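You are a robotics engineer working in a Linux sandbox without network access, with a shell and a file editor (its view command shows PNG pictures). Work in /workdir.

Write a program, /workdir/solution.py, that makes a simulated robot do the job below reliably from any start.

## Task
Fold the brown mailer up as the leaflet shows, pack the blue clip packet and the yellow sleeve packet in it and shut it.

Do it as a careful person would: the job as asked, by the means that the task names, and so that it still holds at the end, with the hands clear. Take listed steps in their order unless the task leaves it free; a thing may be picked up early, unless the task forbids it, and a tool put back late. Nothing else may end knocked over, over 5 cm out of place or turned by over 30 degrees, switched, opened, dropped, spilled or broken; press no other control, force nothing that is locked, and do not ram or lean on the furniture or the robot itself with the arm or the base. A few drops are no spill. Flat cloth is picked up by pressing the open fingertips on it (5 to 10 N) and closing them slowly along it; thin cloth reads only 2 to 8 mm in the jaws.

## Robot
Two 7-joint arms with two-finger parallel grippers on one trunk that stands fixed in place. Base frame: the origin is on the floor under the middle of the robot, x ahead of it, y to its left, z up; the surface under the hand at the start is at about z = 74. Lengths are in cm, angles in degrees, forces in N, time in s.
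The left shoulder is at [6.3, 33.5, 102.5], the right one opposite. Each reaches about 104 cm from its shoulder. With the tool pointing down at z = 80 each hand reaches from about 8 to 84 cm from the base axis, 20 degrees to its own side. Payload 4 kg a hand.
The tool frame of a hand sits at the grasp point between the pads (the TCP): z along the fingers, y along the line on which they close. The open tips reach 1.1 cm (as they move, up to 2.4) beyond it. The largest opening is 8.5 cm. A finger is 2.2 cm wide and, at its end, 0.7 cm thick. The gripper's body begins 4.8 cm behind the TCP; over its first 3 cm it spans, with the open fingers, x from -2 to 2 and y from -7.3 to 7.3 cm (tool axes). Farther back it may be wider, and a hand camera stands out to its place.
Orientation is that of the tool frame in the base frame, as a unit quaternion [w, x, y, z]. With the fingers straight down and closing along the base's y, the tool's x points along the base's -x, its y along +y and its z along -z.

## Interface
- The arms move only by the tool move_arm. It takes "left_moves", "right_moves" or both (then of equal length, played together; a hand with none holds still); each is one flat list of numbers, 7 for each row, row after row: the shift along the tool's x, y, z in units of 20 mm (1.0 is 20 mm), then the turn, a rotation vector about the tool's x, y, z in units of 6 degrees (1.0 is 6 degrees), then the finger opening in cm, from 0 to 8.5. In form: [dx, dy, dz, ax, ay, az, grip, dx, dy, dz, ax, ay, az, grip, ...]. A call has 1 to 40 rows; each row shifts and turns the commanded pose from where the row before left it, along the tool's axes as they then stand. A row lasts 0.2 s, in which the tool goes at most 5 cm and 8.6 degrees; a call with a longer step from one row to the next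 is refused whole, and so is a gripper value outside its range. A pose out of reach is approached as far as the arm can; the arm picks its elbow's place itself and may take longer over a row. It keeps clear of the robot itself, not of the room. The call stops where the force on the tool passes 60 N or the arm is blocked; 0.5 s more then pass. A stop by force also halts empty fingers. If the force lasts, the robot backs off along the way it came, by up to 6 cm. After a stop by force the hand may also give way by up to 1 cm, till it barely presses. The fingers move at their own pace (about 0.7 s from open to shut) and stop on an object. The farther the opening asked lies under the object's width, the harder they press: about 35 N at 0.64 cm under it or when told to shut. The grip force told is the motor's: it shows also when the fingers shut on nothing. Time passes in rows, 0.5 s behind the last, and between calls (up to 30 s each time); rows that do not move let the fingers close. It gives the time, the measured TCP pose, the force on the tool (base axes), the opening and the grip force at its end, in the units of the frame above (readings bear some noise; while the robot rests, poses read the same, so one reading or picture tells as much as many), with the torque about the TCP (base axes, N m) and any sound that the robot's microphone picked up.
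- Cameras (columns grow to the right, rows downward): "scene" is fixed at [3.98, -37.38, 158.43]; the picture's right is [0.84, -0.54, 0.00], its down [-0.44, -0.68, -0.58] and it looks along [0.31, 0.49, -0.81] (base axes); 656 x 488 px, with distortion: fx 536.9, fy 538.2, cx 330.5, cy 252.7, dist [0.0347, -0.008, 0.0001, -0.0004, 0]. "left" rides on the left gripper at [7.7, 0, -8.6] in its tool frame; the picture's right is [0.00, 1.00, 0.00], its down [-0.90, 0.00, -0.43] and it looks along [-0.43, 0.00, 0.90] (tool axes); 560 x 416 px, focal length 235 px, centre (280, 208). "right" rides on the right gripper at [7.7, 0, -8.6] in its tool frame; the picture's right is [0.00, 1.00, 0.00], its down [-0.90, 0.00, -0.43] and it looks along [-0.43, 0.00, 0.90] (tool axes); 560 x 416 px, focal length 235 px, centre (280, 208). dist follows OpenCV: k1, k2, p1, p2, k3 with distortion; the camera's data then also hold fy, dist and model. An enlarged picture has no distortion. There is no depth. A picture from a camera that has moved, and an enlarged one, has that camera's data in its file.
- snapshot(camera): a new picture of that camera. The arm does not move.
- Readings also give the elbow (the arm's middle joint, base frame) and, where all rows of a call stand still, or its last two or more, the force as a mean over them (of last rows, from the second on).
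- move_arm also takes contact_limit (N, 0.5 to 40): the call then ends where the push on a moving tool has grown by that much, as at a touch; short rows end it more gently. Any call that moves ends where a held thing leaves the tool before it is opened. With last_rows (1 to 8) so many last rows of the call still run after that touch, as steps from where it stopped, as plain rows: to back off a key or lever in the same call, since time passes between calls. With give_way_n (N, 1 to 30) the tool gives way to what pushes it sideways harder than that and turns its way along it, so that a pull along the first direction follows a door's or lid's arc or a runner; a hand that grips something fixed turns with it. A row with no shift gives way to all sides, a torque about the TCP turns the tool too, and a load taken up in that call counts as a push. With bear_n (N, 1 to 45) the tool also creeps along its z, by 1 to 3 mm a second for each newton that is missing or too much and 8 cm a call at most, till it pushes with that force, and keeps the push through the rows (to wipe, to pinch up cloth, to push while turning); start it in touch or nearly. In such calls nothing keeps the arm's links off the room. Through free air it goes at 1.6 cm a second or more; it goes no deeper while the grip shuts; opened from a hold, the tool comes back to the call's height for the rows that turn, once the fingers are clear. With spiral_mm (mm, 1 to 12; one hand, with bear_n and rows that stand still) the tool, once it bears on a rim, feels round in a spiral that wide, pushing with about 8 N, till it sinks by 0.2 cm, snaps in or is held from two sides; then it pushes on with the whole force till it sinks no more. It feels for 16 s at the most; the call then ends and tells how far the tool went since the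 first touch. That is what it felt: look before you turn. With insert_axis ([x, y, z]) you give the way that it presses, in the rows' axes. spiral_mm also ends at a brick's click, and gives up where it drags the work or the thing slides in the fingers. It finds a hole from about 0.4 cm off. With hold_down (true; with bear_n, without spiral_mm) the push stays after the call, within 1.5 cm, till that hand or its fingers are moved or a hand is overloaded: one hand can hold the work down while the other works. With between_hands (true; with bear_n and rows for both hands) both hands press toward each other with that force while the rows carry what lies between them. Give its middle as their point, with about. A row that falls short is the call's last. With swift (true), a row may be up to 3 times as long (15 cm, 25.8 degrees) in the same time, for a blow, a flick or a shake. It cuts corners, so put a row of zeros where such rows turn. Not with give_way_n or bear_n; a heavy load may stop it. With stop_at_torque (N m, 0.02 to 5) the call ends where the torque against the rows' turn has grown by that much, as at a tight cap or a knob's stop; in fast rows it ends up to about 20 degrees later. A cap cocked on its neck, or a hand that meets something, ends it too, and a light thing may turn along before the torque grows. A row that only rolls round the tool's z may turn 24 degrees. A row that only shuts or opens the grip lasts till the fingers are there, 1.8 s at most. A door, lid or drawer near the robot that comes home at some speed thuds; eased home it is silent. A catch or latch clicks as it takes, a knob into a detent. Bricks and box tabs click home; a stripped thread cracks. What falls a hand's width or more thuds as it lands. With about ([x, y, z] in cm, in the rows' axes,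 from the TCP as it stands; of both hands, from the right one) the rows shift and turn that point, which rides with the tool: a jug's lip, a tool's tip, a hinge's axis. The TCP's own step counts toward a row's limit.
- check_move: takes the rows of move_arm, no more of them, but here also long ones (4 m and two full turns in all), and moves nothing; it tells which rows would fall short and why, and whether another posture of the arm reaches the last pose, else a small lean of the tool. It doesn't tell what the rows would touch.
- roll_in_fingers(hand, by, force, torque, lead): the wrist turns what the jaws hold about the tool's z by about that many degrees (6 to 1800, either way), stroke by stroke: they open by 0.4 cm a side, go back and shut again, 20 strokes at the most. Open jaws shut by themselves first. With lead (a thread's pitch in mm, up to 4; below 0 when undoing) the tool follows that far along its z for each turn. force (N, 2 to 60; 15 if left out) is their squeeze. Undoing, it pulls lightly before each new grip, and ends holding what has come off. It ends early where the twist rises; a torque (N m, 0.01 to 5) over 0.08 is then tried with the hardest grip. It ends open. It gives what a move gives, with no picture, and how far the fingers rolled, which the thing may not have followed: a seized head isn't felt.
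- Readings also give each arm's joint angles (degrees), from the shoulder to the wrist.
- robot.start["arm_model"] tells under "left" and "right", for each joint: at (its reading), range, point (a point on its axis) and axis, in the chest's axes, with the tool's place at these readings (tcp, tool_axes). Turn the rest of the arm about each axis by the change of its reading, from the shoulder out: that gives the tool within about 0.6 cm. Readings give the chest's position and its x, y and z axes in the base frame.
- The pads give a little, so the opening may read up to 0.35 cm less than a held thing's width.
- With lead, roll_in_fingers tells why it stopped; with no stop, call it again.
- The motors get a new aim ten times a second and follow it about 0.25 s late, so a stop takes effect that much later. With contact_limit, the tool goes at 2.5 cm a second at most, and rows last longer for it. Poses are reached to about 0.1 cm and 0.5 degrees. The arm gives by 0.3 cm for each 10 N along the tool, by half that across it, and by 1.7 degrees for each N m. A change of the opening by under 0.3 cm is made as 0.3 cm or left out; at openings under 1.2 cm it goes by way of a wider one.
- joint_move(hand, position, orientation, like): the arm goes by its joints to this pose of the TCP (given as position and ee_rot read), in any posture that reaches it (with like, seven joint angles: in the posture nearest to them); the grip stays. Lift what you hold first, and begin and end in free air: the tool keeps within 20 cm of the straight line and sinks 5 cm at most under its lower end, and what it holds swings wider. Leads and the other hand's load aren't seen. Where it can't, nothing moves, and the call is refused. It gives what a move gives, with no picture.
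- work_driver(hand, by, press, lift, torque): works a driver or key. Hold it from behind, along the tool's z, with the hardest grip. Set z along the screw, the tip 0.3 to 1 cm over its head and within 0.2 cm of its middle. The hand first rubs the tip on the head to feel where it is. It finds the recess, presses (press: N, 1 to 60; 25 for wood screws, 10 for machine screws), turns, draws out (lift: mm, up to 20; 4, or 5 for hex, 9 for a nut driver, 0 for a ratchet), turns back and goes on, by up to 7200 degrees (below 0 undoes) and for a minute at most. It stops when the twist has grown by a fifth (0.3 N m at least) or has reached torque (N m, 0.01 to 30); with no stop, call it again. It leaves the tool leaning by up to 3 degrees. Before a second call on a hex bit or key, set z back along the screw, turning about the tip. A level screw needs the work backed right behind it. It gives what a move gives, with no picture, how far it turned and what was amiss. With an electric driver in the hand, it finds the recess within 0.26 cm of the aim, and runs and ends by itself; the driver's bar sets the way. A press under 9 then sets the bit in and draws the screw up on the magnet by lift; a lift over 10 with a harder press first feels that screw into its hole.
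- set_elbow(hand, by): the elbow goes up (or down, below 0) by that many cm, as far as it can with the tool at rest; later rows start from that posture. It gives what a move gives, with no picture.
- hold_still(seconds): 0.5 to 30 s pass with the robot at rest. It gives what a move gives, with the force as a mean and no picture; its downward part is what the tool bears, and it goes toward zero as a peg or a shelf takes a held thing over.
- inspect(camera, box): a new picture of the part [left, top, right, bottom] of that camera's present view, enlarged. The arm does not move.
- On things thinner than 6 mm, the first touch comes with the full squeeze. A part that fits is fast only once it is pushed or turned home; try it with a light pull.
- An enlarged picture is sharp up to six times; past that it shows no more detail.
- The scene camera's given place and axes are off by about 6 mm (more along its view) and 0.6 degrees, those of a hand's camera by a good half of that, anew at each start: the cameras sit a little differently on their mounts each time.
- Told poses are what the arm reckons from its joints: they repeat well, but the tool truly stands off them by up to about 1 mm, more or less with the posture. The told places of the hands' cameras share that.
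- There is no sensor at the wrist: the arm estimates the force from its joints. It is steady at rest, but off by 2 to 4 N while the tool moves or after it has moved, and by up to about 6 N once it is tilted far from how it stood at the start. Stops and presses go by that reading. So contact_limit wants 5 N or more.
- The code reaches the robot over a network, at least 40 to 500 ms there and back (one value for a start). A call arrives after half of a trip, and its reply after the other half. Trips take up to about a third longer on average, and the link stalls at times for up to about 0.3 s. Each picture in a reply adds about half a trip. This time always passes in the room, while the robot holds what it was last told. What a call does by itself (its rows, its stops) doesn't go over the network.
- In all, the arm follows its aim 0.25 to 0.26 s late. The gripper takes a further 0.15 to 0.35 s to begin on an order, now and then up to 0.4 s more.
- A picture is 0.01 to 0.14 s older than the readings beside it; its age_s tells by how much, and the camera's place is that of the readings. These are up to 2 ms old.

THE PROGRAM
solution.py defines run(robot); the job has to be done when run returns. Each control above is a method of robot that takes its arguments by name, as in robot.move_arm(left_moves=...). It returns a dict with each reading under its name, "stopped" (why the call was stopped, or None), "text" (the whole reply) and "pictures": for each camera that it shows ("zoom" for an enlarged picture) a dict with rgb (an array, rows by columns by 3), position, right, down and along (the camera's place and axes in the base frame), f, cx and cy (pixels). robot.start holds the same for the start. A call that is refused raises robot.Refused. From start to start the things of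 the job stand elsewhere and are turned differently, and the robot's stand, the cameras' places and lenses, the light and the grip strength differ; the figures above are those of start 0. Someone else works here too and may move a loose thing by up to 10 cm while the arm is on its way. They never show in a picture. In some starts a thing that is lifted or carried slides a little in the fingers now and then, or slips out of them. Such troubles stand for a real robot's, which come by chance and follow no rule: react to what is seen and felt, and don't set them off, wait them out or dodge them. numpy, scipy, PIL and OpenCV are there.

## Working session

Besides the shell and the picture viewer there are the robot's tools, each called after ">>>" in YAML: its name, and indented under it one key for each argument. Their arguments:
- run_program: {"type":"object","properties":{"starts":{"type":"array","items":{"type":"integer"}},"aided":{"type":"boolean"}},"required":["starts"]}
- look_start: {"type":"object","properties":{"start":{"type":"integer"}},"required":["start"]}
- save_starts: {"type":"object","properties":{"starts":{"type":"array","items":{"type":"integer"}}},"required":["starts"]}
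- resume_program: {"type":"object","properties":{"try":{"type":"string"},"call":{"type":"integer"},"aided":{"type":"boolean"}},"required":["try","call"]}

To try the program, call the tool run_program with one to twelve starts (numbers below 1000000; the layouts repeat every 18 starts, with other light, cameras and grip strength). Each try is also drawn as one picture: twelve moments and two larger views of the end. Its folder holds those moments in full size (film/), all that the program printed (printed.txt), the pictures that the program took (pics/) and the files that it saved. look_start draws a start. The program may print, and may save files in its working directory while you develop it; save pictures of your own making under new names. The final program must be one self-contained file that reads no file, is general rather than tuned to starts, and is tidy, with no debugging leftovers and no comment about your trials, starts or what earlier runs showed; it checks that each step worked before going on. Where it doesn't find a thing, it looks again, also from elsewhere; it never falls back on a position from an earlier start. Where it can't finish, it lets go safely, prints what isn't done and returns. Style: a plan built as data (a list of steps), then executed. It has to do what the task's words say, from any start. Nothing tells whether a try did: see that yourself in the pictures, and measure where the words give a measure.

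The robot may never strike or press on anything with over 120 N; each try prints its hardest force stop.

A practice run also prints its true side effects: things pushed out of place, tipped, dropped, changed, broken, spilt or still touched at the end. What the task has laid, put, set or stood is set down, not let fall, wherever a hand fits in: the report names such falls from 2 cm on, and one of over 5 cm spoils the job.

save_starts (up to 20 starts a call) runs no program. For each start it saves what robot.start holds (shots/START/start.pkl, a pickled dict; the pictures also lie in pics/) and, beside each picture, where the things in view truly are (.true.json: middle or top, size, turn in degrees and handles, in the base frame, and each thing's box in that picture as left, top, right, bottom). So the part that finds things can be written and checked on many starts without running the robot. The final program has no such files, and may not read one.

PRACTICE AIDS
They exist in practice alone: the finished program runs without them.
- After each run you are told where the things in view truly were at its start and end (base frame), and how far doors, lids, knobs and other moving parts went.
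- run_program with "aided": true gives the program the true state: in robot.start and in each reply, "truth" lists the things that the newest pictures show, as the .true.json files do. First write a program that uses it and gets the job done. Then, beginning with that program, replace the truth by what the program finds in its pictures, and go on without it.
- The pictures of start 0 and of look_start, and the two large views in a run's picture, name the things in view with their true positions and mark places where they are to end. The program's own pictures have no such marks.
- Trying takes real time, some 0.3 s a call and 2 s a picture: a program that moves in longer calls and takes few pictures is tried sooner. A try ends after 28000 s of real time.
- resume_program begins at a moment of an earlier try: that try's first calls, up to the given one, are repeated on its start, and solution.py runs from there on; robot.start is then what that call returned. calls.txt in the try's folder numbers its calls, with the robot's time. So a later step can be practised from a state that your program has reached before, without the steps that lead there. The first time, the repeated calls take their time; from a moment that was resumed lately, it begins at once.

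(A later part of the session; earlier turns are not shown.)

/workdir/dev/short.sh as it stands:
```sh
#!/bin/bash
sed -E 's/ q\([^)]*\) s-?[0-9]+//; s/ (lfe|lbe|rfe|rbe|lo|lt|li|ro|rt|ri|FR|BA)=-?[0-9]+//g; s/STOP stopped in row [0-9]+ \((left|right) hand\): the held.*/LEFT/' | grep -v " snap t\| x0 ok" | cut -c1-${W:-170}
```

```bash
cd /workdir && cat src/4c_eyes.py; cat tmp/x_b.py; cat dev/ed.py; cat build.py
```

```text
# ---------------------------------------------------------------------------------------------------
# Fitting the packets and their board to pictures

COMPASS = np.array([(cos(angle), sin(angle)) for angle in range(0, 360, 15)])


def corners(box):
    return np.array([(u, v, z) for z in (0, box.height) for u, v in rectangle(box.length / 2, box.width / 2)])


def coloured(view, colour):
    """The pixels that have a packet's colour, specks aside."""
    mask = (view.warmth < -0.28 if colour == 'blue'
            else (view.warmth > 0.4) & (view.greenness > 0.17 + 0.25 * view.warmth))
    _, patches, sizes, _ = cv2.connectedComponentsWithStats(mask.astype(np.uint8) * view.clear, connectivity=4)
    areas = np.append(0, sizes[1:, cv2.CC_STAT_AREA])
    return np.argwhere(areas[patches] > max(4, 0.03 * areas.max()))[:, ::-1]


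def fit_corners(view, pixels, placed, guesses):
    """Fits the outline of a box to coloured pixels. Glare may take pixels away, but none may lie outside."""
    extremes = pixels[(pixels @ COMPASS.T).argmax(0)]
    free = map_coordinates(view.clear, (extremes + 3 * COMPASS).T[::-1], order=0) > 0

    def misses(numbers):
        excess = (view.project(placed(numbers)) @ COMPASS.T).max(0) - dots(extremes, COMPASS) - 0.5
        return np.where(excess > 0, free * np.log1p(abs(excess)), excess)

    best = min((least_squares(misses, guess) for guess in guesses), key=lambda fit: fit.cost)
    return best.x, np.sqrt(2 * best.cost / len(COMPASS)) if free.mean() > 0.6 else np.inf


def packet_in(view, colour, support):
    """Where a packet lies, if the view shows it. `support` gives the height of what is under a place."""
    pixels = coloured(view, colour)
    places = view.on_level(pixels, TABLE + 2.5)
    on_table = (abs(places[:, 0] - 48) < 38) & (abs(places[:, 1]) < 52)
    middle = np.median(places[on_table], axis=0) if on_table.any() else np.full(3, np.inf)
    pixels = pixels[np.linalg.norm(places - middle, axis=1) < 9.5]
    if len(pixels) < 40:
        return None
    level, guesses = support(middle), [(*middle[:2], yaw) for yaw in (0, 45, 90, 135)]
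    numbers, _ = fit_corners(view, pixels, lambda at: Frame(*at, level).to_base(corners(PACKETS[colour])), guesses)
    return Frame(*numbers, level)


def slide_of(view, colour, place, axes):
    """How far a held packet has slid along and up from its place in the fingers, and how far it has tipped."""
    pixels = coloured(view, colour)
    pixels = pixels[np.linalg.norm(view.on_level(pixels, place[2] + 1.7) - place, axis=1) < 8]
    if len(pixels) < 400:
        return None

    def placed(numbers):
        along, up, tipped = numbers
        return place + (corners(PACKETS[colour]) @ rot(Y, tipped).T + [along, 0, up]) @ axes.T

    numbers, misfit = fit_corners(view, pixels, placed, [np.zeros(3)])
    return numbers if misfit < 4 else None


def board_in(view, near, mailer):
    """The board is a patch of its own size that differs from the table all round it."""
    differs = np.clip((abs(view.warmth) - 0.15) / 0.1, -1, 1) * view.clear * (1 - Shape(mailer).silhouette(view))
    grid = np.mgrid[-9.5:10:1.0, -13:14:1.0, BOARD.height:BOARD.height + 1].reshape(3, -1).T
    inside = np.all(abs(grid[:, :2]) < [BOARD.length / 2 + 0.1, BOARD.width / 2 + 0.1], axis=1)
    board, share = best_frame([view], [differs], grid, np.where(inside, 1, -1), Frame(near.x, near.y), 14, 90)
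    return board if share > 0.55 else None


# ---------------------------------------------------------------------------------------------------
# The cameras

class Eyes:
    """Takes pictures and keeps the mailer up to date with them."""

    def __init__(self, link, hands, mailer, site):
        self.link, self.hands, self.mailer, self.site = link, hands, mailer, site
        self.mounts = {side: np.zeros(6) for side in SIDES}
        self.views = []

    def view(self, camera):
        picture = self.link.call('snapshot', camera=camera)['pictures'][camera]
        hidden = [sphere for side, hand in self.hands.items() if side != camera for sphere in arm_spheres(hand)]
        return View(picture, camera, self.mounts.get(camera, np.zeros(6)), hidden)

    def view_of_mailer(self, camera):
        view = self.view(camera)
        if self.site.board:
            view.disregard(self.site.board.to_base(corners(BOARD._replace(length=17, width=24, height=2.5))))
        return view

    def adopt(self, mailer):
        self.mailer.put_at(mailer)
        self.mailer.angles.update(mailer.angles)

    def search(self, cameras):
        """Looks for the mailer all over the table. Tells whether it was found."""
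        views = [self.view_of_mailer(camera) for camera in cameras]
        mailer = refine(views, located(views, Mailer(45, 14, 0, self.mailer.angles), 28, 180), {})
        found = agreement(views, mailer)[1] > 0.6
        if found:
            self.mailer.put_at(mailer)
        return found

    def check(self, camera):
        """Tells whether one camera shows the mailer about where it is taken to be, and corrects its place."""
        views = [self.view_of_mailer(camera)]
        mailer = refine(views, self.mailer, leeway_of(self.mailer))
        there = (agreement(views, mailer)[1] > 0.7 and mailer.distance(self.mailer) < 2.5
                 and abs(mailer.yaw - self.mailer.yaw) < 8)
        if there:
            self.adopt(mailer)
        return there

    def track(self, expected):
        """Fits the mailer to both hands' pictures. Its creases may have reached the expected angles or not."""
        views = self.views = [self.view_of_mailer(side) for side in SIDES]
        angles = self.mailer.angles
        guesses = [self.mailer.copy({crease: angles[crease] + share * (angle - angles[crease])
                                     for crease, angle in expected.items()})
                   for share in ((1, 0.5, 0) if expected else (0,))]

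        def best_of(mailers):
            return max(((*agreement(views, mailer), mailer) for mailer in mailers), key=lambda fit: fit[0])[1:]

        share, mailer = best_of(fitted(views, guess, expected) for guess in guesses)
        if share < 0.82:
            moved = [fitted(views, located(views, guess, 14, 45), expected) for guess in guesses]
            share, mailer = best_of([mailer, *moved])
        if share < 0.88:
            share, mailer = best_of([refine(views, mailer, leeway_of(mailer, expected), dict(self.mounts))])
        if share < 0.82:
            share, mailer = best_of([mailer, fitted(views, mailer, CREASES)])
        if share > 0.7:
            self.adopt(mailer)
        return share > 0.7

    def calibrate(self, earlier=()):
        """Fits the flat blank to both hands' pictures, and with it how the cameras sit on their mounts.

        Earlier views add to the fit. Up to two of them are left out if they disagree with the rest.
        """
        self.views, mounts = [self.view_of_mailer(side) for side in SIDES], dict(self.mounts)
        mailer, earlier = located(self.views, self.mailer, 14, 45), list(earlier)
        for _ in range(3):
            mailer = refine(self.views + earlier, mailer, {}, mounts, reaches=(12, 8, 5, 3, 3, 2, 2, 2))
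            shares = [agreement([view], mailer)[1] for view in earlier + self.views]
            if min(shares) > 0.85:
                self.mounts = mounts
                self.adopt(mailer)
                return True
            if earlier:
                del earlier[np.argmin(shares[:len(earlier)])]
        return False

    def in_tray(self, colour):
        """Where the last pictures show a packet's colour through the opening of the tray; None if they hardly do."""
        area, places = 0, []
        for view in self.views:
            pixels = coloured(view, colour)
            passing = view.on_level(pixels, TABLE + 6)
            inside = np.all(abs(self.mailer.from_base(passing)[:, :2]) < [5.2, 8.2], axis=1)
            area += np.sum((np.linalg.norm(passing[inside] - view.eye, axis=1) / view.f) ** 2)
            places.append(self.mailer.from_base(view.on_level(pixels[inside], TABLE + CARD + PACKETS[colour].height)))
        return np.vstack(places) if area > 4 else None

# both packets are let fall over the tray; the first shut is reversed; the lid is pressed once more
_sd=set_down; _n=[0,0,0]
def set_down(hand,pose):
    _n[0]+=1
    if _n[0] not in (1,3): return _sd(hand,pose)
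    p=Pose((0.3,-4.0,7.5),rot(Z,15)@aim(Z,-X),pose.grip) if _n[0]==1 else Pose((0,-0.8,7.5),rot(Z,5)@aim(Z,-X),pose.grip)
    hand.go(p,wait=2); hand.go(p.opened(6.5),wait=3)
    raise Slip('test')
_rd=Hand.reading
def _reading(s,w):
    r=_rd(s,w)
    if w=='force' and s.name=='right' and 'shut' in DEV.step and _n[1]==0 and sys._getframe(1).f_code.co_name=='advance':
        _n[2]+=1
        if _n[2]==6: _n[1]=1; return [0,0,20]
    return r
import sys
Hand.reading=_reading
_bp=build_plan
def build_plan():
    P=_bp(); c=[0]
    def done(job): c[0]+=1; return c[0]>1 and job.mailer.angles['lid']>85
    return P[:-1]+[P[-1]._replace(done=done)]
def edit(p,*pairs):
    p='/workdir/src/'+p; s=open(p).read()
    for a,b in pairs:
        if isinstance(a,tuple):
            i=s.index(a[0]); j=s.index(a[1],i) if a[1] else len(s); s=s[:i]+b+s[j:]
        else:
            assert s.count(a)==1,(p,a,s.count(a)); s=s.replace(a,b)
    open(p,'w').write(s)
#!/usr/bin/env python3
# build.py final | [truth] [until=N] [tries=N] [from=RUN:STEP]
import sys,glob,base64,pickle,py_compile
src=''.join(open(f).read() for f in sorted(glob.glob('/workdir/src/*.py')))
if sys.argv[1:]!=['final']:
    C={}; extra=''
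    for a in sys.argv[1:]:
        k,_,v=a.partition('=')
        if k=='from':
            r,i=v.split(':'); r,_,st=r.partition('/'); d=glob.glob(f'/workdir/runs/{int(r):03d}_'+(f'start{st}' if st else '*'))[0]; raw=open(f'{d}/state_{int(i):02d}.pkl','rb').read()
            C['state']=base64.b64encode(raw).decode(); print('resume',d.split('/')[-1],'call',pickle.loads(raw)['n'])
        elif k=='exp': extra=open(v).read()
        else: C[k]=int(v) if v else True
    src+=f'\nCONFIG={C!r}\n'+open('/workdir/dev/overlay.py').read()+extra
open('/workdir/solution.py','w').write(src); py_compile.compile('/workdir/solution.py',doraise=True)
```

```bash
cd /workdir && cat src/1_geometry.py src/2_card.py src/5_place.py; cat dev/overlay.py
```

```text
"""Folds a flat mailer blank into a box, packs the two packets in it and shuts it.

Lengths are in cm, angles in degrees, forces in N. Work on the mailer is laid out in its own frame:
the origin is on the table under the middle of its base, u points to the lid, v to the left, z up.
"""
import re
from collections import namedtuple
from functools import cached_property, partial

import cv2
import numpy as np
from scipy.ndimage import map_coordinates
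from scipy.optimize import least_squares
from scipy.spatial.distance import cdist
from scipy.spatial.transform import Rotation

X, Y, Z = np.eye(3)
TABLE = 74.0
SIDES = {'left': 1, 'right': -1}


class Mishap(Exception):
    """A step cannot go on as it was planned."""


# ---------------------------------------------------------------------------------------------------
# Geometry

def cos(angle):
    return np.cos(np.radians(angle))


def sin(angle):
    return np.sin(np.radians(angle))


def unit(vector):
    return np.asarray(vector, float) / np.linalg.norm(vector)


def wrapped(angle, period=360):
    return (angle + period / 2) % period - period / 2


def rot(axis, angle):
    """The matrix of a turn about a unit axis."""
    x, y, z = axis
    cross = np.array([[0, -z, y], [z, 0, -x], [-y, x, 0]])
    return np.eye(3) + sin(angle) * cross + (1 - cos(angle)) * cross @ cross


def turn_between(first, second):
    """The rotation vector that takes one set of axes to another, in the axes of the first."""
    return np.degrees(Rotation.from_matrix(first.T @ second).as_rotvec())


def blend(first, second, share):
    return first @ Rotation.from_rotvec(np.radians(turn_between(first, second)) * share).as_matrix()


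def lean(azimuth, tilt):
    """The direction that leans from the vertical toward an azimuth."""
    return np.array([sin(tilt) * cos(azimuth), sin(tilt) * sin(azimuth), cos(tilt)])


def slope(angle):
    """The direction that rises from u, seen from the mailer's right side."""
    return np.array([cos(angle), 0, sin(angle)])


def aim(to_wrist, to_camera):
    """Tool axes, from the direction of the wrist and the side that the camera is on."""
    z = -unit(to_wrist)
    x = unit(to_camera - z * (z @ to_camera))
    return np.column_stack([x, np.cross(z, x), z])


def overhang(grip):
    """How far the fingertips stand beyond the TCP at an opening."""
    return np.sqrt(5.75 ** 2 - (grip / 2 - 0.57) ** 2) - 3.32


class Pose:
    """The point midway between the fingertips, the tool's axes and the opening."""

    def __init__(self, tip, axes, grip=0.0):
        self.tip, self.axes, self.grip = np.array(tip, float), axes, float(grip)

    @property
    def tcp(self):
        return self.tip - self.axes[:, 2] * overhang(self.grip)

    @property
    def wrist(self):
        return self.tcp - self.axes[:, 2] * 31

    def moved(self, u, v, z):
        return Pose(self.tip + [u, v, z], self.axes, self.grip)

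    def raised(self, height):
        return self.moved(0, 0, height)

    def backed(self, distance):
        return self.moved(*(-distance * self.axes[:, 2]))

    def opened(self, grip):
        return Pose(self.tip, self.axes, grip)

    def toward(self, other, share):
        return Pose(self.tip + (other.tip - self.tip) * share, blend(self.axes, other.axes, share),
                    self.grip + (other.grip - self.grip) * share)


class Frame:
    """A place and heading on a level surface."""

    def __init__(self, x=0.0, y=0.0, yaw=0.0, z=TABLE):
        self.x, self.y, self.yaw, self.z = x, y, yaw, z

    @property
    def origin(self):
        return np.array([self.x, self.y, self.z])

    @property
    def axes(self):
        return rot(Z, self.yaw)

    def to_base(self, points):
        return np.asarray(points) @ self.axes.T + self.origin

    def from_base(self, points):
        return (points - self.origin) @ self.axes

    def pose_to_base(self, pose):
        return Pose(self.to_base(pose.tip), self.axes @ pose.axes, pose.grip)

    def pose_from_base(self, pose):
        return Pose(self.from_base(pose.tip), self.axes.T @ pose.axes, pose.grip)

    def toward(self, other, share):
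        return Frame(self.x + (other.x - self.x) * share, self.y + (other.y - self.y) * share,
                     self.yaw + (other.yaw - self.yaw) * share, self.z)

    def copy(self):
        return Frame(self.x, self.y, self.yaw, self.z)

    def distance(self, other):
        return np.hypot(self.x - other.x, self.y - other.y)


BASE = Frame(z=0.0)


# ---------------------------------------------------------------------------------------------------
# The things of the job

CARD = 0.28
Panel = namedtuple('Panel', 'parent hinge axis outline')
Box = namedtuple('Box', 'length width height')
PACKETS = {'blue': Box(8.2, 5.0, 1.7), 'yellow': Box(7.8, 4.6, 1.7)}
BOARD = Box(15.0, 22.0, 1.4)


def blank_panels():
    """The panels of the flat blank, each after the one that it hangs on."""
    def across(half):
        return half + [(u, -v) for u, v in half[::-1]]

    def along(half):
        return half + [(-u, v) for u, v in half[::-1]]

    notch = [(-11.05 + 1.05 * cos(a), 1.05 * sin(a)) for a in (90, 60, 30, 5)]
    corner = [(23.95 + 2.3 * sin(a), 4.9 + 2.3 * cos(a)) for a in (0, 22, 45, 68, 90)]
    ear = [(5.46, 8.48), (5.46, 12.85), (5.85, 13.22), (9.2, 13.22), (10.65, 10.75), (10.85, 8.48)]
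    wing = [(11.4, 7.7), (11.55, 8.6), (12, 9.6), (12.85, 10.6), (14, 11.6), (15.5, 12.62),
            (18.65, 12.62), (20.35, 7.7)]
    panels = {
        'base': Panel(None, None, None, across([(-5.16, 8.83), (5.16, 8.83)])),
        'front': Panel('base', (-5.16, 0), Y, across([(-5.16, 8.5), (-11.05, 8.5)] + notch)),
        'back': Panel('base', (5.16, 0), -Y, across([(5.16, 8.5), (11.06, 8.5)])),
        'lid': Panel('back', (11.06, 0), -Y, across([(11.06, 7.7), (21.02, 7.7)])),
        'flap': Panel('lid', (21.02, 0), -Y, across([(21.02, 7.2)] + corner)),
    }
    for side, sign in SIDES.items():
        for name, parent, outline in (
                ('front ear', 'front', [(-u, v) for u, v in ear]),
                ('back ear', 'back', ear),
                ('wing', 'lid', wing),
                ('outer', 'base', along([(5.28, 8.83), (5.28, 14.74)])),
                ('top', f'{side} outer', along([(4.87, 14.74), (4.87, 15.41)])),
                ('inner', f'{side} top', along([(4.85, 15.41), (4.58, 21.12), (0.95, 21.12), (0.8, 21.42)]))):
            panels[f'{side} {name}'] = Panel(parent, (0, sign * outline[0][1]), sign * X,
                                             [(u, sign * v) for u, v in outline])
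    return panels


PANELS = blank_panels()
CREASES = [name for name in PANELS if name != 'base']


def folded(angles):
    """Each panel's turn and shift from the flat blank, for the given angles of the creases."""
    places = {'base': (np.eye(3), np.zeros(3))}
    for name in CREASES:
        panel = PANELS[name]
        axes, shift = places[panel.parent]
        hinge = np.array([*panel.hinge, CARD / 2])
        fold = rot(panel.axis, angles.get(name, 0))
        places[name] = (axes @ fold, axes @ (hinge - fold @ hinge) + shift)
    return places


def outside(panel, angles, u, v):
    """Where a point of the blank's underside has gone, and the normal there."""
    axes, shift = folded(angles)[panel]
    return axes @ [u, v, 0] + shift, -axes[:, 2]


class Mailer(Frame):
    """Where the mailer lies and how far each crease is folded."""

    def __init__(self, x=0.0, y=0.0, yaw=0.0, angles=()):
        super().__init__(x, y, yaw)
        self.angles = {**dict.fromkeys(CREASES, 0.0), **dict(angles)}

    def put_at(self, frame):
        self.x, self.y, self.yaw = frame.x, frame.y, frame.yaw

    def copy(self, changes=()):
        return Mailer(self.x, self.y, self.yaw, {**self.angles, **dict(changes)})

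    def side_angles(self, side):
        return [self.angles[f'{side} {part}'] for part in ('outer', 'top', 'inner')]

    @property
    def lid_hinge(self):
        return np.array([5.16, 0, CARD / 2]) + 5.9 * slope(self.angles['back'])

    @property
    def lid_slope(self):
        return self.angles['back'] + self.angles['lid']


# ---------------------------------------------------------------------------------------------------
# Where on the table to work

Room = namedtuple('Room', 'footprint depth wrists later', defaults=((),))


def rim(outlines):
    """Points along closed outlines, a few cm apart."""
    points = []
    for outline in outlines:
        for first, second in zip(outline, outline[1:] + outline[:1]):
            count = int(np.hypot(*np.subtract(second, first)) / 2.5) + 1
            points += list(np.linspace(first, second, count, endpoint=False))
    return np.column_stack([points, np.zeros(len(points))])


def rectangle(u, v):
    return [(u, v), (-u, v), (-u, -v), (u, -v)]


def on_both_sides(wrists):
    return {side: np.array(wrists) * [1, sign, 1] for side, sign in SIDES.items()}


NEAREST_WORK = 21.5
FLAT = rim([panel.outline for panel in PANELS.values()])

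# For each stage: the table that it covers, its extent along u, the far places of the wrists, and the later
# stages that the same place should suit if it can.
ROOM_FOR_LID = Room(rim([rectangle(7, 12)]), (-8.0, 18.0), {
    'left': np.array([(13, 40, 18), (0, 18, 38)]),
    'right': np.array([(13, -40, 18), (0, -2, 48), (0, 0, 42)])})
ROOM_FOR_SIDES = Room(rim([rectangle(5.3, 24)]), (-8.0, 17.0), on_both_sides(
    [(-13.5, 39, 19), (13.5, 39, 19), (0, 8, 40), (0, 42, 28)]), [ROOM_FOR_LID])
ROOM_FOR_BACK = Room(rim([rectangle(5.3, 21.5)]), (-8.0, 21.0), {
    'left': np.array([(26, 41, 20), (24, 32, 24), (19, 14, 35)]),
    'right': np.array([(-10, 0, 33)])}, [ROOM_FOR_SIDES, ROOM_FOR_LID])
ROOM_FOR_FRONT = Room(FLAT, (-11.0, 26.3), {
    'left': np.array([(6, 0, 33), (16, 0, 32)]),
    'right': np.array([(-10, 0, 33), (-24, 0, 32), (-12, 0, 42)])})


class Site:
    """The free table: the strip between its edge and the leaflet that the flat blank took up, less the board."""

    def __init__(self):
        self.near, self.far = np.inf, -np.inf
        self.board = None

    def include(self, blank):
        x = blank.to_base(FLAT)[:, 0]
        self.near, self.far = min(self.near, x.min()), max(self.far, x.max())

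    def gap_to_board(self, points):
        beyond = np.abs(self.board.from_base(points)[:, :2]) - [BOARD.length / 2, BOARD.width / 2]
        return (np.linalg.norm(np.maximum(beyond, 0), axis=1) + np.minimum(beyond.max(1), 0)).min()

    def hindrance(self, room, frame, margin=0.0):
        """By how many cm in all the room falls short if the mailer lies at this place."""
        front, back = frame.to_base([(u, 0, 0) for u in room.depth])[:, 0]
        total = 3 * max(0, 0.5 + margin - self.gap_to_board(frame.to_base(room.footprint)))
        total += 2 * max(0, self.near + margin / 4 - front) + 2 * max(0, back - self.far + margin / 4)
        total += 6 * max(0, NEAREST_WORK + margin / 3 - front)
        for side, wrists in room.wrists.items():
            wrists = frame.to_base(wrists)
            total += strain(side, wrists, margin).max() + max(0, wrists[:, 0].max() + margin - self.far - 2)
        return total

    def best_place(self, room, now):
        def cost(frame):
            return (self.hindrance(room, frame, margin=2.0) + 0.02 * frame.distance(now) + 0.03 * abs(frame.yaw - 6)
                    + 0.2 * sum(self.hindrance(later, frame, margin=1.0) for later in room.later))

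        places = [Frame(x, y, yaw) for x in np.arange(max(self.near, NEAREST_WORK) + 8, self.far - 14, 1.0)
                  for y in np.arange(6, 32, 2.0) for yaw in range(-6, 27, 4)]
        return min(places, key=cost)

    def suits(self, room, now):
        here = self.hindrance(room, now)
        return here < 0.5 or here < self.hindrance(room, self.best_place(room, now)) + 1.5

    def route(self, room, now, goal):
        """Places on the way to the goal, bowed to the left as far as it takes to pass the board."""
        shares = np.linspace(0, 1, 9)[1:]
        ends = min(self.gap_to_board(frame.to_base(room.footprint)) for frame in (now, goal))
        for bow in range(8):
            route = [now.toward(goal, share) for share in shares]
            for frame, share in zip(route, shares):
                frame.y += bow * sin(180 * share)
            if min(self.gap_to_board(frame.to_base(room.footprint)) for frame in route) > min(ends, 1) - 0.3:
                break
        return route


# ===== development overlay =====
import pickle, base64, json
np.set_printoptions(precision=2, suppress=True, linewidth=170)
TN={'front':'front wall','back':'back wall','lid':'lid','flap':'tuck flap'}
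for _s in SIDES:
    for _a,_b in (('front ear','front ear'),('back ear','back ear'),('wing','lid wing'),('outer','outer wall'),('top','wall top'),('inner','inner wall')): TN[f'{_s} {_a}']=f'{_s} {_b}'
def _ab(n): return n[:2].upper() if ' ' not in n else ''.join(w[0] for w in n.split())
def _f(v,n=1): return '('+','.join(f'{x:.{n}f}' for x in v)+')'
class DEV: recent={}; q=0; n=0; T={}; seen={}; log=None; job=None; step=''; shots=[]; k=0
def _truth(r):
    t=r.get('truth') if hasattr(r,'get') else None
    if t:
        DEV.seen={x['name']:x for x in (t['things'] if isinstance(t,dict) else t)}; DEV.T.update(DEV.seen); DEV.recent.update(DEV.seen)
def _angles(T): return {c:T['brown mailer '+n]['now'] for c,n in TN.items() if 'brown mailer '+n in T}
def _astr(a): return ' '.join(f'{_ab(c)}={v:.0f}' for c,v in a.items() if abs(v)>=1.5)
def _frame(T,angles):
    A=[];B=[]; F=folded(angles)
    for c in CREASES:
        n='brown mailer '+TN[c]
        if n in T and (c in('front','back') or 'outer' in c or (c in ('lid','flap') and abs(angles['back'])<2) or (c[-3:] in('top','ner') and abs(angles[c.split()[0]+' outer'])<2)):
            R,t=F[PANELS[c].parent]; A.append((R@[*PANELS[c].hinge,.14]+t)[:2]); B.append(T[n]['pivot'][:2])
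    m=T.get('brown mailer')
    if m: A.append([0,0]); B.append(m['centre'][:2])
    if not A: return None
    A=np.array(A,float);B=np.array(B,float); a=A-A.mean(0); b=B-B.mean(0)
    ys=[np.degrees(np.arctan2(T[n]['axis'][1]*s,T[n]['axis'][0]*s)) for n,s in(('brown mailer left outer wall',1),('brown mailer right outer wall',-1)) if n in T]
    ys+=[np.degrees(np.arctan2(-T[n]['axis'][0]*s,T[n]['axis'][1]*s)) for n,s in(('brown mailer front wall',1),('brown mailer back wall',-1)) if n in T]
    w=(a*a).sum(); y0=np.mean(ys) if ys else wrapped(m['yaw']+90,180) if m else 0
    yaw=np.degrees(np.arctan2((a[:,0]*b[:,1]-a[:,1]*b[:,0]).sum()+100*sin(y0),(a*b).sum()+100*cos(y0)))
    o=B.mean(0)-rot(Z,yaw)[:2,:2]@A.mean(0); return Frame(o[0],o[1],yaw)
_PIV={'wing':15.88,'front ear':-8.15,'back ear':8.15}
def _complete(T,belief):
    "true pose and angles; creases that are not listed are inferred from the pivots of what hangs on them"
    from scipy.optimize import least_squares
    A=dict(belief); A.update(_angles(T)); known=set(_angles(T)); f=_frame(T,A)
    if f is None: return None,A,known
    anc=set()
    for c in known:
        while PANELS[c].parent!='base': c=PANELS[c].parent; anc.add(c)
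    free=[c for c in anc-known if c in('front','back','lid') or 'outer' in c]
    def res(x):
        B=dict(A); B.update(zip(free,x[3:])); F=folded(B); fr=Frame(*x[:3]); r=[]
        for c in known:
            R,t=F[PANELS[c].parent]; h=np.array([*PANELS[c].hinge,.14]); h[0]=_PIV.get(c.split(' ',1)[-1],h[0]); e=T['brown mailer '+TN[c]]
            r+=list(fr.to_base(R@h+t)-e['pivot'])+list(5*(fr.axes@R@PANELS[c].axis-e['axis']))
        if 'brown mailer' in T: r+=list(x[:2]-T['brown mailer']['centre'][:2])
        return np.r_[r,(x[3:]-[A[c] for c in free])*1e-4]
    r=least_squares(res,[f.x,f.y,f.yaw]+[A[c] for c in free]); A.update(zip(free,r.x[3:])); return Frame(*r.x[:3]),A,known|set(free)
_call=Link.call
def _logged(self,control,**k):
    DEV.n+=1; r=_call(self,control,**k); _truth(r); job=DEV.job; m=job.mailer
    o=f"{DEV.n} {control[:4]} t{self.readings['time']:.0f}"
    for h in job.hands.values():
        if h.name+'_moves' in k or k.get('hand')==h.name:
            p=m.pose_from_base(h.measured()); o+=f" {h.name[0]}{len(k.get(h.name+'_moves',[]))//7} {_f(p.tip,2)} F{_f(m.axes.T@h.reading('force'),0)} w{h.reading('grip_width'):.1f}/{h.reading('grip_force'):.0f} q{_f(h.reading('joint angles')[3::2]+h.reading('joint angles')[6:],0)} s{h.elbow_swing:.0f}"
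        elif control=='move_arm' and m.pose_from_base(h.measured()).tip[2]<8: o+=f" H{h.name[0]}{_f(m.pose_from_base(h.measured()).tip[1:],2)}{h.reading('force')[2]:.0f}"
    if control=='move_arm' and DEV.seen:
        t=DEV.seen.get('brown mailer')
        if t: o+=f" M{_f(m.from_base(np.array(t['centre']))[:2])}y{wrapped(t['yaw']+90-m.yaw,180):.0f}"+(f"t{t['tilt']}" if t['tilt'] else '')
        o+=' '+_astr(_angles(DEV.seen))
        if 'pack' in DEV.step: o+=''.join(f" {n[0]}{_f(m.from_base(np.array(t['centre'])))}y{wrapped(t['yaw']-m.yaw,180):.0f}t{t['tilt']}" for n,t in DEV.seen.items() if 'packet' in n)
    odd=[l for l in r.get('text','').split('\n') if l and not l.startswith(('time','left_','right_','chest','left joints','right joints','stops so far'))]
    if control not in('snapshot','inspect'): o+=(' STOP '+r['stopped'][:110] if r.get('stopped') else ' NOTE '+' / '.join(odd)[:200] if odd else '')
    DEV.log.write(o+'\n'); DEV.log.flush()
    for name,pic in (r.get('pictures') or {}).items():
        DEV.shots.append(dict(n=DEV.n,cam=k.get('camera'),pic={a:b for a,b in pic.items() if a!='rgb'},truth=DEV.seen,step=DEV.step,
            hands={s:(lambda p:(p.tip,p.axes,p.grip))(h.measured()) for s,h in job.hands.items()},belief=(m.x,m.y,m.yaw,dict(m.angles))))
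        cv2.imwrite(f'shot_{DEV.n:03d}.png',pic['rgb'][...,::-1])
    return r
Link.call=_logged
import time as _time
def _note(t): DEV.log and (DEV.log.write(t+'\n'),DEV.log.flush())
def _wrap_eyes(name):
    old=getattr(Eyes,name)
    def new(s,*a):
        if DEV.log is None: return old(s,*a)
        DEV.recent={}; t=_time.process_time(); b=s.mailer.copy(); ok=old(s,*a); m=s.mailer; T=DEV.recent or DEV.seen
        o=f"{name} {ok} {_time.process_time()-t:.1f}s d{_f([*b.from_base(m.origin)[:2],m.yaw-b.yaw])}"; bad=not ok
        if name=='calibrate': o+=' '+' '.join(_f(v,2) for v in s.mounts.values())
        if name in('track','check','calibrate') : o+=f" q{DEV.q:.2f}"
        f,A,known=_complete(T,m.angles) if T else (None,0,0)
        if f:
            e=[*f.from_base(m.origin)[:2],m.yaw-f.yaw]; d={c:m.angles[c]-A[c] for c in known if abs(m.angles[c]-A[c])>(12 if c[-3:] in('ear','top','ner') else 3.5)}
            o+=f" err{_f(e,2)} {_astr(d)}"; bad|=name!='search' and (max(abs(e[0]),abs(e[1]))>(.35 if 'cameras' in DEV.job.achieved else 1) or bool(d))
        _note(('! ' if bad else '~ ')+f'@{DEV.n} '+o); return ok
    setattr(Eyes,name,new)
for _n in('search','check','track','calibrate'): _wrap_eyes(_n)
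_agree=agreement
def agreement(v,m): r=_agree(v,m); DEV.q=r[1]; return r
_pin_=packet_in; _slide=slide_of
def packet_in(v,c,s):
    p=_pin_(v,c,s); t=DEV.seen.get('blue clip packet' if c=='blue' else 'yellow sleeve packet')
    _note(f"~ {c} {p and _f([p.x,p.y,p.yaw,p.z])}"+(f" true {t['centre']} {t['yaw']} t{t['tilt']}" if t else '')); return p
def slide_of(v,c,p,a):
    r=_slide(v,c,p,a); t=DEV.seen.get('blue clip packet' if c=='blue' else 'yellow sleeve packet')
    _note(f"{'!' if r is None or (abs(r)>[.4,.4,5]).any() else '~'} slide {c} {r}"+(f" true {(np.array(t['centre'])-p-[0,0,.85])@a} t{t['tilt']}" if t else '')); return r
_crowd=crowding
def crowding(j,v,c):
    r=_crowd(j,v,c)
    if r: _note(f'! crowding {c} {r:.2f}')
    return r
_intray=Eyes.in_tray
def _in_tray(s,c):
    r=_intray(s,c)
    if r is not None: _note(f"~ tray {c} u{np.percentile(r[:,0],[1,99])} v{np.percentile(r[:,1],[1,99])}")
    return r
Eyes.in_tray=_in_tray
_print=print
def print(*a,**k): _print(*a,**k); _note('! '+' '.join(map(str,a)))
def _state(job,i):
    m=job.mailer; fr=lambda f:f and (f.x,f.y,f.yaw,f.z)
    return dict(i=i,n=DEV.n,m=(m.x,m.y,m.yaw,dict(m.angles)),site=(job.site.near,job.site.far,fr(job.site.board)),packets={c:fr(p) for c,p in job.packets.items()},ach=set(job.achieved),
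        grips={s:h.target.grip for s,h in job.hands.items()},T=DEV.T,eyes={k:v for k,v in vars(job.eyes).items() if k in('mounts','tints')})
def _restore(job,s):
    m=job.mailer; m.x,m.y,m.yaw,m.angles=s['m']; job.site.near,job.site.far,b=s['site']; job.site.board=b and Frame(*b)
    job.packets={c:Frame(*p) for c,p in s['packets'].items()}; job.achieved=s['ach']; DEV.T=s['T']; DEV.n=s['n']; vars(job.eyes).update(s['eyes'])
    return s['i']
_carry=carry_out; _plan=build_plan; _Job=Job
def Job(robot):
    DEV.log=open('log.txt','w'); job=DEV.job=_Job(robot); DEV.i=0
    if CONFIG.get('state'): DEV.i=_restore(job,pickle.loads(base64.b64decode(CONFIG['state'])))
    _truth(robot.start); return job
def build_plan(): return _plan()[DEV.i:CONFIG.get('until')]
DEV.depth=0
def carry_out(job,step):
    top=DEV.depth==0; DEV.depth+=1
    if top: pickle.dump(_state(job,DEV.i),open(f'state_{DEV.i:02d}.pkl','wb')); DEV.log.write(f'## {DEV.i} {step.name} @{DEV.n}\n')
    n0=DEV.n; tries=[0]
    def act(j):
        tries[0]+=1; DEV.step=step.name; DEV.log.write(f'# try {tries[0]} {step.name} at {_f([j.mailer.x,j.mailer.y,j.mailer.yaw])} {_astr(j.mailer.angles)}\n'); step.act(j)
    try: ok=_carry(job,step._replace(act=act,tries=min(step.tries,CONFIG.get('tries',9))))
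    finally: pickle.dump(DEV.shots,open('shots.pkl','wb')); DEV.depth-=1
    m=job.mailer; DEV.log.write(f"= {DEV.i if top else '+'} {step.name} @{n0} x{tries[0]} {'ok' if ok else 'FAILED'} t{job.link.readings['time']:.0f} {_f([m.x,m.y,m.yaw])} {_astr(m.angles)}\n"); DEV.log.flush()
    if top:
        DEV.i+=1
        if ok: pickle.dump(_state(job,DEV.i),open(f'state_{DEV.i:02d}.pkl','wb'))
    return ok
```

```bash
cd /workdir && cat runs/066*/log.txt | dev/short.sh | head -90
```

```text
## 13 pack the blue packet @280
# try 1 pack the blue packet at (42.1,20.4,6.2) LI=-40 FL=53 lw=101 rw=100
281 move t602 r16 (-0.24,-38.32,8.79) F(-0,0,0) w7.7/0 M(0.2,0.0)y-0 LI=-40 FL=53 lw=99 rw=100 b(-0.3,-38.2,2.2)y65t0 y(-8.5,-34.4,2.2)y65t0
~ blue (45.8,-17.6,71.3,75.4) true [45.9, -17.6, 76.2] -109.0 t0
283 move t606 r5 (-0.47,-38.14,2.16) F(1,-1,1) w7.7/0 M(0.2,0.0)y-0 LI=-40 FL=53 lw=99 b(-0.3,-38.2,2.2)y65t0 y(-8.5,-34.4,2.2)y65t0
284 move t609 r7 (-0.49,-38.16,1.89) F(1,-0,1) w5.0/37 M(0.2,0.0)y-0 LI=-40 FL=53 lw=99 b(-0.4,-38.0,2.4)y65t0 y(-8.5,-34.4,2.2)y65t0
285 move t610 r2 (-0.47,-38.22,4.51) F(1,-1,-0) w5.0/37 M(0.2,0.0)y-0 LI=-40 FL=53 lw=99 b(-0.4,-38.1,5.0)y65t0 y(-8.5,-34.4,2.2)y65t0
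286 move t614 r17 (-2.21,-13.96,8.07) F(1,-0,-0) w5.0/38 M(0.2,0.0)y-0 LI=-40 FL=53 lw=99 rw=100 b(-2.4,-14.0,8.5)y-0t0 y(-8.5,-34.4,2.2)y65t0
~ @287 check True 0.1s d(-0.0,-0.1,0.1) q1.00 err(-0.11,-0.03,-0.01) 
288 move t616 r6 (0.05,0.02,8.05) F(0,-1,-1) w5.0/38 M(0.2,0.1)y-0 LI=-40 lw=99 rw=100 b(-0.0,-0.0,8.5)y-0t0 y(-8.5,-34.3,2.2)y65t0
~ slide blue [-0.11 -0.14  1.09] true [-0.1  -0.02  0.05] t0
~ @290 check True 0.1s d(0.0,-0.0,0.1) q0.97 err(-0.08,-0.04,0.08) 
291 move t618 r2 (0.34,1.67,8.13) F(1,-2,-1) w5.0/38 M(0.1,0.1)y-0 LI=-40 FL=53 lw=99 rw=100 b(0.2,1.6,8.6)y-0t11 y(-8.6,-34.3,2.2)y65t0
292 move t620 r5 (0.41,-4.04,7.65) F(-0,-1,0) w5.0/37 M(0.1,0.1)y-0 LI=-40 FL=53 lw=99 rw=100 b(0.3,-4.1,8.1)y15t0 y(-8.6,-34.3,2.2)y65t0
293 move t621 r4 (0.43,-4.02,7.53) F(-1,-1,0) w6.5/0 M(0.1,0.1)y-0 LI=-40 FL=53 lw=99 rw=100 b(0.3,-4.2,1.1)y15t0 y(-8.6,-34.3,2.2)y65t0
! Could not pack the blue packet this time: test
294 move t622 l2 (-2.21,16.35,25.62) F(0,-1,0) w8.5/0 Hr(-4.02,7.53)1 M(0.1,0.1)y-0 LI=-40 FL=53 lw=99 rw=100 b(0.3,-4.2,1.1)y15t0 y(-8.6,-34.3,2.2)y65t0
295 move t624 r3 (0.38,-4.04,7.55) F(-0,-1,0) w8.0/0 M(0.1,0.1)y-0 LI=-40 lw=99 rw=100 b(0.3,-4.2,1.1)y15t0 y(-8.6,-34.3,2.2)y65t0
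296 move t626 r8 (0.34,-4.00,22.00) F(2,-1,1) w8.0/0 M(0.1,0.1)y-0 LI=-40 FL=53 lw=99 rw=100 b(0.3,-4.2,1.1)y15t0 y(-8.6,-34.3,2.2)y65t0
297 move t628 r7 (2.34,-17.27,26.74) F(4,-3,-1) w8.3/0 M(0.1,0.1)y-0 LI=-40 FL=53 lw=99 rw=100 b(0.3,-4.2,1.1)y15t0 y(-8.6,-34.3,2.2)y65t0
~ @299 track True 1.7s d(-0.0,0.1,-0.2) q1.00 err(-0.11,0.04,-0.14) 
# try 2 pack the blue packet at (42.2,20.4,6.2) LI=-39 FL=53 lw=100 rw=100
~ tray blue u[-4.12  4.6 ] v[-7.34 -0.28]
300 move t633 r9 (-0.00,-0.05,8.19) F(0,0,0) w8.3/0 M(0.1,-0.0)y-0 LI=-40 lw=99 rw=100 b(0.3,-4.2,1.1)y15t0 y(-8.5,-34.4,2.2)y65t0
~ blue (43.0,16.2,20.2,74.3) true [42.9, 16.2, 75.1] 21.0 t0
302 move t637 r8 (2.31,-17.13,26.67) F(2,-3,-2) w8.3/0 M(0.1,-0.0)y-0 LI=-40 FL=53 lw=99 rw=100 b(0.3,-4.2,1.1)y15t0 y(-8.5,-34.4,2.2)y65t0
303 move t640 l15 (0.03,9.09,7.73) F(1,-1,1) w7.1/0 M(0.1,-0.0)y-0 LI=-40 FL=53 lw=99 rw=100 b(0.3,-4.2,1.1)y15t0 y(-8.5,-34.4,2.2)y65t0
~ @304 check True 0.1s d(-0.0,0.1,-0.2) q0.99 err(-0.11,0.11,-0.30) 
305 move t642 l1 (-0.01,9.18,6.39) F(2,-1,0) w7.1/0 M(0.2,-0.1)y0 LI=-40 FL=53 lw=99 rw=100 b(0.3,-4.3,1.1)y15t0 y(-8.4,-34.5,2.2)y65t0
306 move t644 l3 (0.09,9.20,5.90) F(-3,-0,29) w7.2/12 M(0.2,-0.1)y0 LI=-40 FL=53 lw=99 rw=100 b(0.3,-4.3,1.2)y15t0 y(-8.4,-34.5,2.2)y65t0
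~ @307 check True 0.1s d(0.0,0.0,0.0) q0.99 err(-0.10,0.14,-0.37) 
308 move t647 Hl(9.14,5.89)34 r5 (-0.93,-0.18,16.42) F(2,-1,-1) w2.0/0 M(0.1,-0.1)y-0 LI=-40 FL=53 lw=99 rw=100 b(0.3,-4.4,1.2)y15t0 y(-8.4,-34.5,2.2)y65t0
309 move t649 Hl(9.14,5.90)34 r3 (0.34,-4.50,7.99) F(-0,-0,1) w1.1/0 M(0.1,-0.1)y-0 LI=-40 lw=99 rw=100 b(0.3,-4.4,1.2)y15t0 y(-8.4,-34.5,2.2)y65t0
310 move t652 Hl(9.14,5.90)34 r3 (0.41,-4.53,2.32) F(1,-2,0) w1.1/0 M(0.1,-0.1)y-0 lw=99 rw=100 b(0.3,-4.4,1.2)y15t0 y(-8.4,-34.5,2.2)y65t0
311 move t654 Hl(9.13,5.89)33 r3 (0.36,-4.39,2.14) F(-1,-1,7) w1.1/0 M(0.1,-0.1)y-0 lw=99 rw=100 b(0.3,-4.4,1.1)y15t0 y(-8.4,-34.5,2.2)y65t0
312 move t656 Hl(9.13,5.89)33 r8 (0.38,-0.15,1.83) F(-1,-3,9) w1.2/1 M(0.1,-0.1)y-0 LI=-40 lw=99 b(0.4,-1.0,1.1)y12t0 y(-8.4,-34.5,2.2)y65t0
313 move t657 Hl(9.14,5.89)33 r2 (0.18,-0.19,7.24) F(1,-0,1) w1.1/0 M(0.1,-0.1)y-0 LI=-40 lw=99 rw=100 b(0.4,-1.0,1.2)y12t0 y(-8.4,-34.5,2.2)y65t0
314 move t660 Hl(9.10,5.89)33 r8 (2.32,-17.27,26.30) F(2,-4,-0) w8.5/0 M(0.1,-0.1)y-0 LI=-40 FL=53 lw=99 rw=100 b(0.4,-1.0,1.2)y12t0 y(-8.4,-34.5,2.2)y65t0
315 move t660 l2 (0.06,9.15,6.62) F(1,0,-1) w6.9/0 M(0.1,-0.1)y-0 LI=-40 FL=53 lw=99 rw=100 b(0.4,-1.0,1.1)y12t0 y(-8.4,-34.5,2.2)y65t0 LEFT
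316 move t661 l1 (0.05,9.06,7.97) F(1,-0,-0) w6.9/0 M(0.1,-0.1)y-0 LI=-40 FL=53 lw=99 rw=100 b(0.4,-1.0,1.1)y12t0 y(-8.4,-34.5,2.2)y65t0
317 move t663 l4 (0.07,9.18,18.98) F(1,-0,1) w6.9/0 M(0.1,-0.1)y-0 LI=-40 FL=53 lw=99 rw=100 b(0.4,-1.0,1.1)y12t0 y(-8.4,-34.5,2.2)y65t0
318 move t666 l13 (-2.11,16.41,25.54) F(1,-1,0) w8.3/0 M(0.1,-0.1)y-0 LI=-40 FL=53 lw=99 rw=100 b(0.4,-1.0,1.1)y12t0 y(-8.4,-34.5,2.2)y65t0
319 move t669 r8 (0.19,0.08,7.62) F(0,-2,-0) w7.7/0 M(0.1,-0.1)y-0 LI=-40 lw=99 rw=100 b(0.4,-1.0,1.1)y12t0 y(-8.4,-34.5,2.2)y65t0
~ blue (42.8,19.7,18.1,74.3) true [42.7, 19.6, 75.1] 18.0 t0
321 move t672 r5 (0.60,-0.91,0.94) F(-0,-2,1) w7.7/0 M(0.1,-0.1)y-0 LI=-40 b(0.4,-1.0,1.1)y12t0 y(-8.4,-34.5,2.2)y65t0
322 move t675 r7 (0.60,-0.91,0.69) F(-0,-2,-0) w5.0/37 M(0.1,-0.1)y-0 LI=-40 b(0.5,-1.0,1.2)y12t0 y(-8.4,-34.5,2.2)y65t0
323 move t676 r2 (0.57,-0.86,3.35) F(0,-0,0) w5.0/37 M(0.1,-0.1)y-0 LI=-40 b(0.6,-0.9,3.9)y12t0 y(-8.4,-34.5,2.2)y65t0
324 move t678 r2 (-0.08,-0.05,8.07) F(-1,-0,-1) w5.0/38 M(0.1,-0.1)y-0 LI=-40 lw=99 rw=100 b(-0.2,-0.1,8.6)y1t0 y(-8.4,-34.5,2.2)y65t0
~ slide blue [-0.01 -0.08  2.37] true [ 0.01 -0.04  0.03] t0
~ @326 check True 0.1s d(0.0,-0.1,0.3) q0.97 err(-0.09,-0.06,-0.02) 
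327 move t680 r2 (0.18,1.72,8.15) F(1,-1,-0) w5.0/37 M(0.1,0.0)y-0 LI=-40 FL=53 lw=99 rw=100 b(0.2,1.6,8.7)y1t11 y(-8.6,-34.3,2.2)y65t0
328 move t683 r5 (0.08,2.89,2.14) F(0,-1,0) w5.0/38 M(0.1,0.0)y-0 LI=-40 lw=99 b(0.0,2.8,2.6)y1t11 y(-8.6,-34.3,2.2)y65t0
329 move t685 r5 (0.13,3.07,1.10) F(0,-2,0) w5.0/38 M(0.1,0.0)y-0 LI=-40 lw=99 b(0.1,2.9,1.6)y1t11 y(-8.6,-34.3,2.2)y65t0 STOP stopped in row 5 (right hand): the force on
330 move t686 r4 (0.12,3.03,0.97) F(1,-1,0) w5.9/0 M(0.1,0.0)y-0 LI=-40 lw=99 b(0.1,2.9,1.1)y-0t0 y(-8.6,-34.3,2.2)y65t0
331 move t688 r3 (0.15,1.26,9.86) F(1,-1,0) w5.9/0 M(0.1,0.0)y-0 LI=-40 FL=53 lw=99 rw=100 b(0.1,2.9,1.1)y-0t0 y(-8.6,-34.3,2.2)y65t0
332 move t690 r8 (2.34,-17.44,26.72) F(2,-4,-1) w8.5/0 M(0.1,0.0)y-0 LI=-40 FL=53 lw=99 rw=100 b(0.1,2.9,1.1)y-0t0 y(-8.6,-34.3,2.2)y65t0
~ @334 track True 1.6s d(0.0,0.1,-0.3) q1.00 err(-0.10,0.03,-0.32) 
~ tray blue u[-4.06  4.18] v[-0.4   5.47]
= 13 pack the blue packet @280 x2 ok t690 (42.2,20.4,6.0) LI=-39 FL=53 lw=101 rw=100
## 14 pack the yellow packet @334
~ tray blue u[-4.06  4.18] v[-0.4   5.47]
# try 1 pack the yellow packet at (42.2,20.4,6.0) LI=-39 FL=53 lw=101 rw=100
335 move t696 r16 (-8.39,-34.46,8.68) F(0,-1,1) w7.3/0 M(0.1,-0.1)y-0 LI=-40 FL=53 lw=99 b(0.1,2.9,1.1)y-0t0 y(-8.5,-34.4,2.2)y65t0
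~ yellow (37.2,-14.7,70.7,75.4) true [37.4, -14.7, 76.2] -109.0 t0
337 move t700 r4 (-8.64,-34.37,2.08) F(0,-1,1) w7.3/0 M(0.1,-0.1)y-0 LI=-40 FL=53 lw=99 b(0.1,2.9,1.1)y-0t0 y(-8.5,-34.4,2.2)y65t0
338 move t703 r7 (-8.62,-34.40,1.82) F(0,-1,0) w4.6/37 M(0.1,-0.1)y-0 LI=-40 FL=53 lw=99 b(0.1,2.9,1.1)y-0t0 y(-8.6,-34.3,2.4)y65t0
339 move t704 r2 (-8.62,-34.39,4.47) F(0,-2,-0) w4.6/38 M(0.1,-0.1)y-0 LI=-40 FL=53 lw=99 b(0.1,2.9,1.1)y-0t0 y(-8.6,-34.3,5.0)y65t0
340 move t708 r17 (-2.26,-13.98,8.19) F(0,-1,-0) w4.6/38 M(0.1,-0.1)y-0 LI=-40 FL=53 lw=99 rw=100 b(0.1,2.9,1.1)y-0t0 y(-2.4,-14.0,8.7)y-0t1
~ @341 check True 0.1s d(-0.0,-0.1,0.2) q1.00 err(-0.12,-0.04,-0.14) 
342 move t710 r6 (-0.08,-2.09,8.19) F(0,-1,0) w4.6/38 M(0.1,0.0)y-0 LI=-40 FL=53 lw=99 rw=100 b(0.1,2.9,1.1)y-0t0 y(-0.2,-2.1,8.7)y-0t1
~ slide yellow [ 0.06 -0.2  -1.86] true [-0.02  0.02  0.11] t1
~ @344 check True 0.1s d(0.0,-0.0,0.0) q1.00 err(-0.11,-0.06,-0.12) 
345 move t712 r2 (0.07,-2.05,8.26) F(-1,-0,0) w4.6/38 M(0.1,0.0)y-0 LI=-40 FL=53 lw=99 rw=100 b(0.1,2.9,1.1)y-0t0 y(0.0,-2.0,8.8)y1t10
346 move t714 r4 (-0.04,-0.81,7.82) F(-1,-0,-1) w4.6/38 M(0.1,0.0)y-0 LI=-40 lw=99 rw=100 b(0.1,2.9,1.1)y-0t0 y(-0.1,-0.8,8.3)y6t1
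347 move t716 r5 (-0.02,-0.79,7.75) F(-0,-1,-1) w6.5/0 M(0.1,0.1)y-0 LI=-40 lw=99 rw=100 b(0.1,3.0,1.1)y-0t0 y(0.1,-2.3,1.1)y-1t0
! Could not pack the yellow packet this time: test
348 move t717 l2 (-2.18,16.31,25.54) F(2,-0,-1) w8.3/0 Hr(-0.79,7.75)-1 M(0.1,0.1)y-0 LI=-40 lw=99 rw=100 b(0.1,3.0,1.1)y-0t0 y(0.1,-2.3,1.1)y-1t0
349 move t718 r3 (-0.03,-0.76,7.73) F(-1,-1,-1) w8.1/0 M(0.1,0.1)y-0 LI=-40 lw=99 rw=100 b(0.1,3.0,1.1)y-0t0 y(0.1,-2.3,1.1)y-1t0
350 move t720 r8 (-0.00,-0.83,21.98) F(1,-1,-0) w8.1/0 M(0.1,0.1)y-0 LI=-40 FL=53 lw=99 rw=100 b(0.1,3.0,1.1)y-0t0 y(0.1,-2.3,1.1)y-1t0
351 move t722 r6 (2.28,-17.31,26.74) F(2,-3,-2) w8.5/0 M(0.1,0.1)y-0 LI=-40 FL=53 lw=99 rw=100 b(0.1,3.0,1.1)y-0t0 y(0.1,-2.3,1.1)y-1t0
~ @353 track True 1.7s d(0.0,0.1,-0.2) q0.99 err(-0.11,0.03,-0.30) 
~ tray blue u[-4.05  4.22] v[0.33 5.52]
# try 2 pack the yellow packet at (42.2,20.5,6.0) LI=-39 FL=53 lw=101 rw=100
~ tray yellow u[-3.99  3.98] v[-5.29  0.11]
354 move t728 r9 (-0.02,0.03,8.45) F(0,-0,-1) w8.5/0 M(0.1,0.0)y-0 LI=-40 lw=99 rw=100 b(0.1,2.9,1.1)y-0t0 y(0.1,-2.4,1.1)y-1t0
~ yellow (42.6,18.2,4.0,74.3) true [42.5, 18.1, 75.1] 5.0 t0
356 move t730 r8 (2.32,-17.36,26.87) F(4,-2,-2) w8.5/0 M(0.1,0.0)y-0 LI=-40 FL=53 lw=99 rw=100 b(0.1,2.9,1.1)y-0t0 y(0.1,-2.4,1.1)y-1t0
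357 move t734 l15 (0.09,9.11,7.74) F(1,-1,0) w7.1/0 M(0.1,0.0)y-0 LI=-40 FL=53 lw=99 rw=100 b(0.1,2.9,1.1)y-0t0 y(0.1,-2.4,1.1)y-1t0
~ @358 check True 0.1s d(0.0,0.0,-0.2) q1.00 err(-0.07,0.07,-0.50) 
359 move t735 l1 (0.07,9.11,6.40) F(3,-1,0) w7.1/0 M(0.1,-0.0)y0 LI=-40 FL=53 lw=99 rw=100 b(0.1,2.9,1.1)y0t0 y(0.0,-2.4,1.1)y-1t0
```

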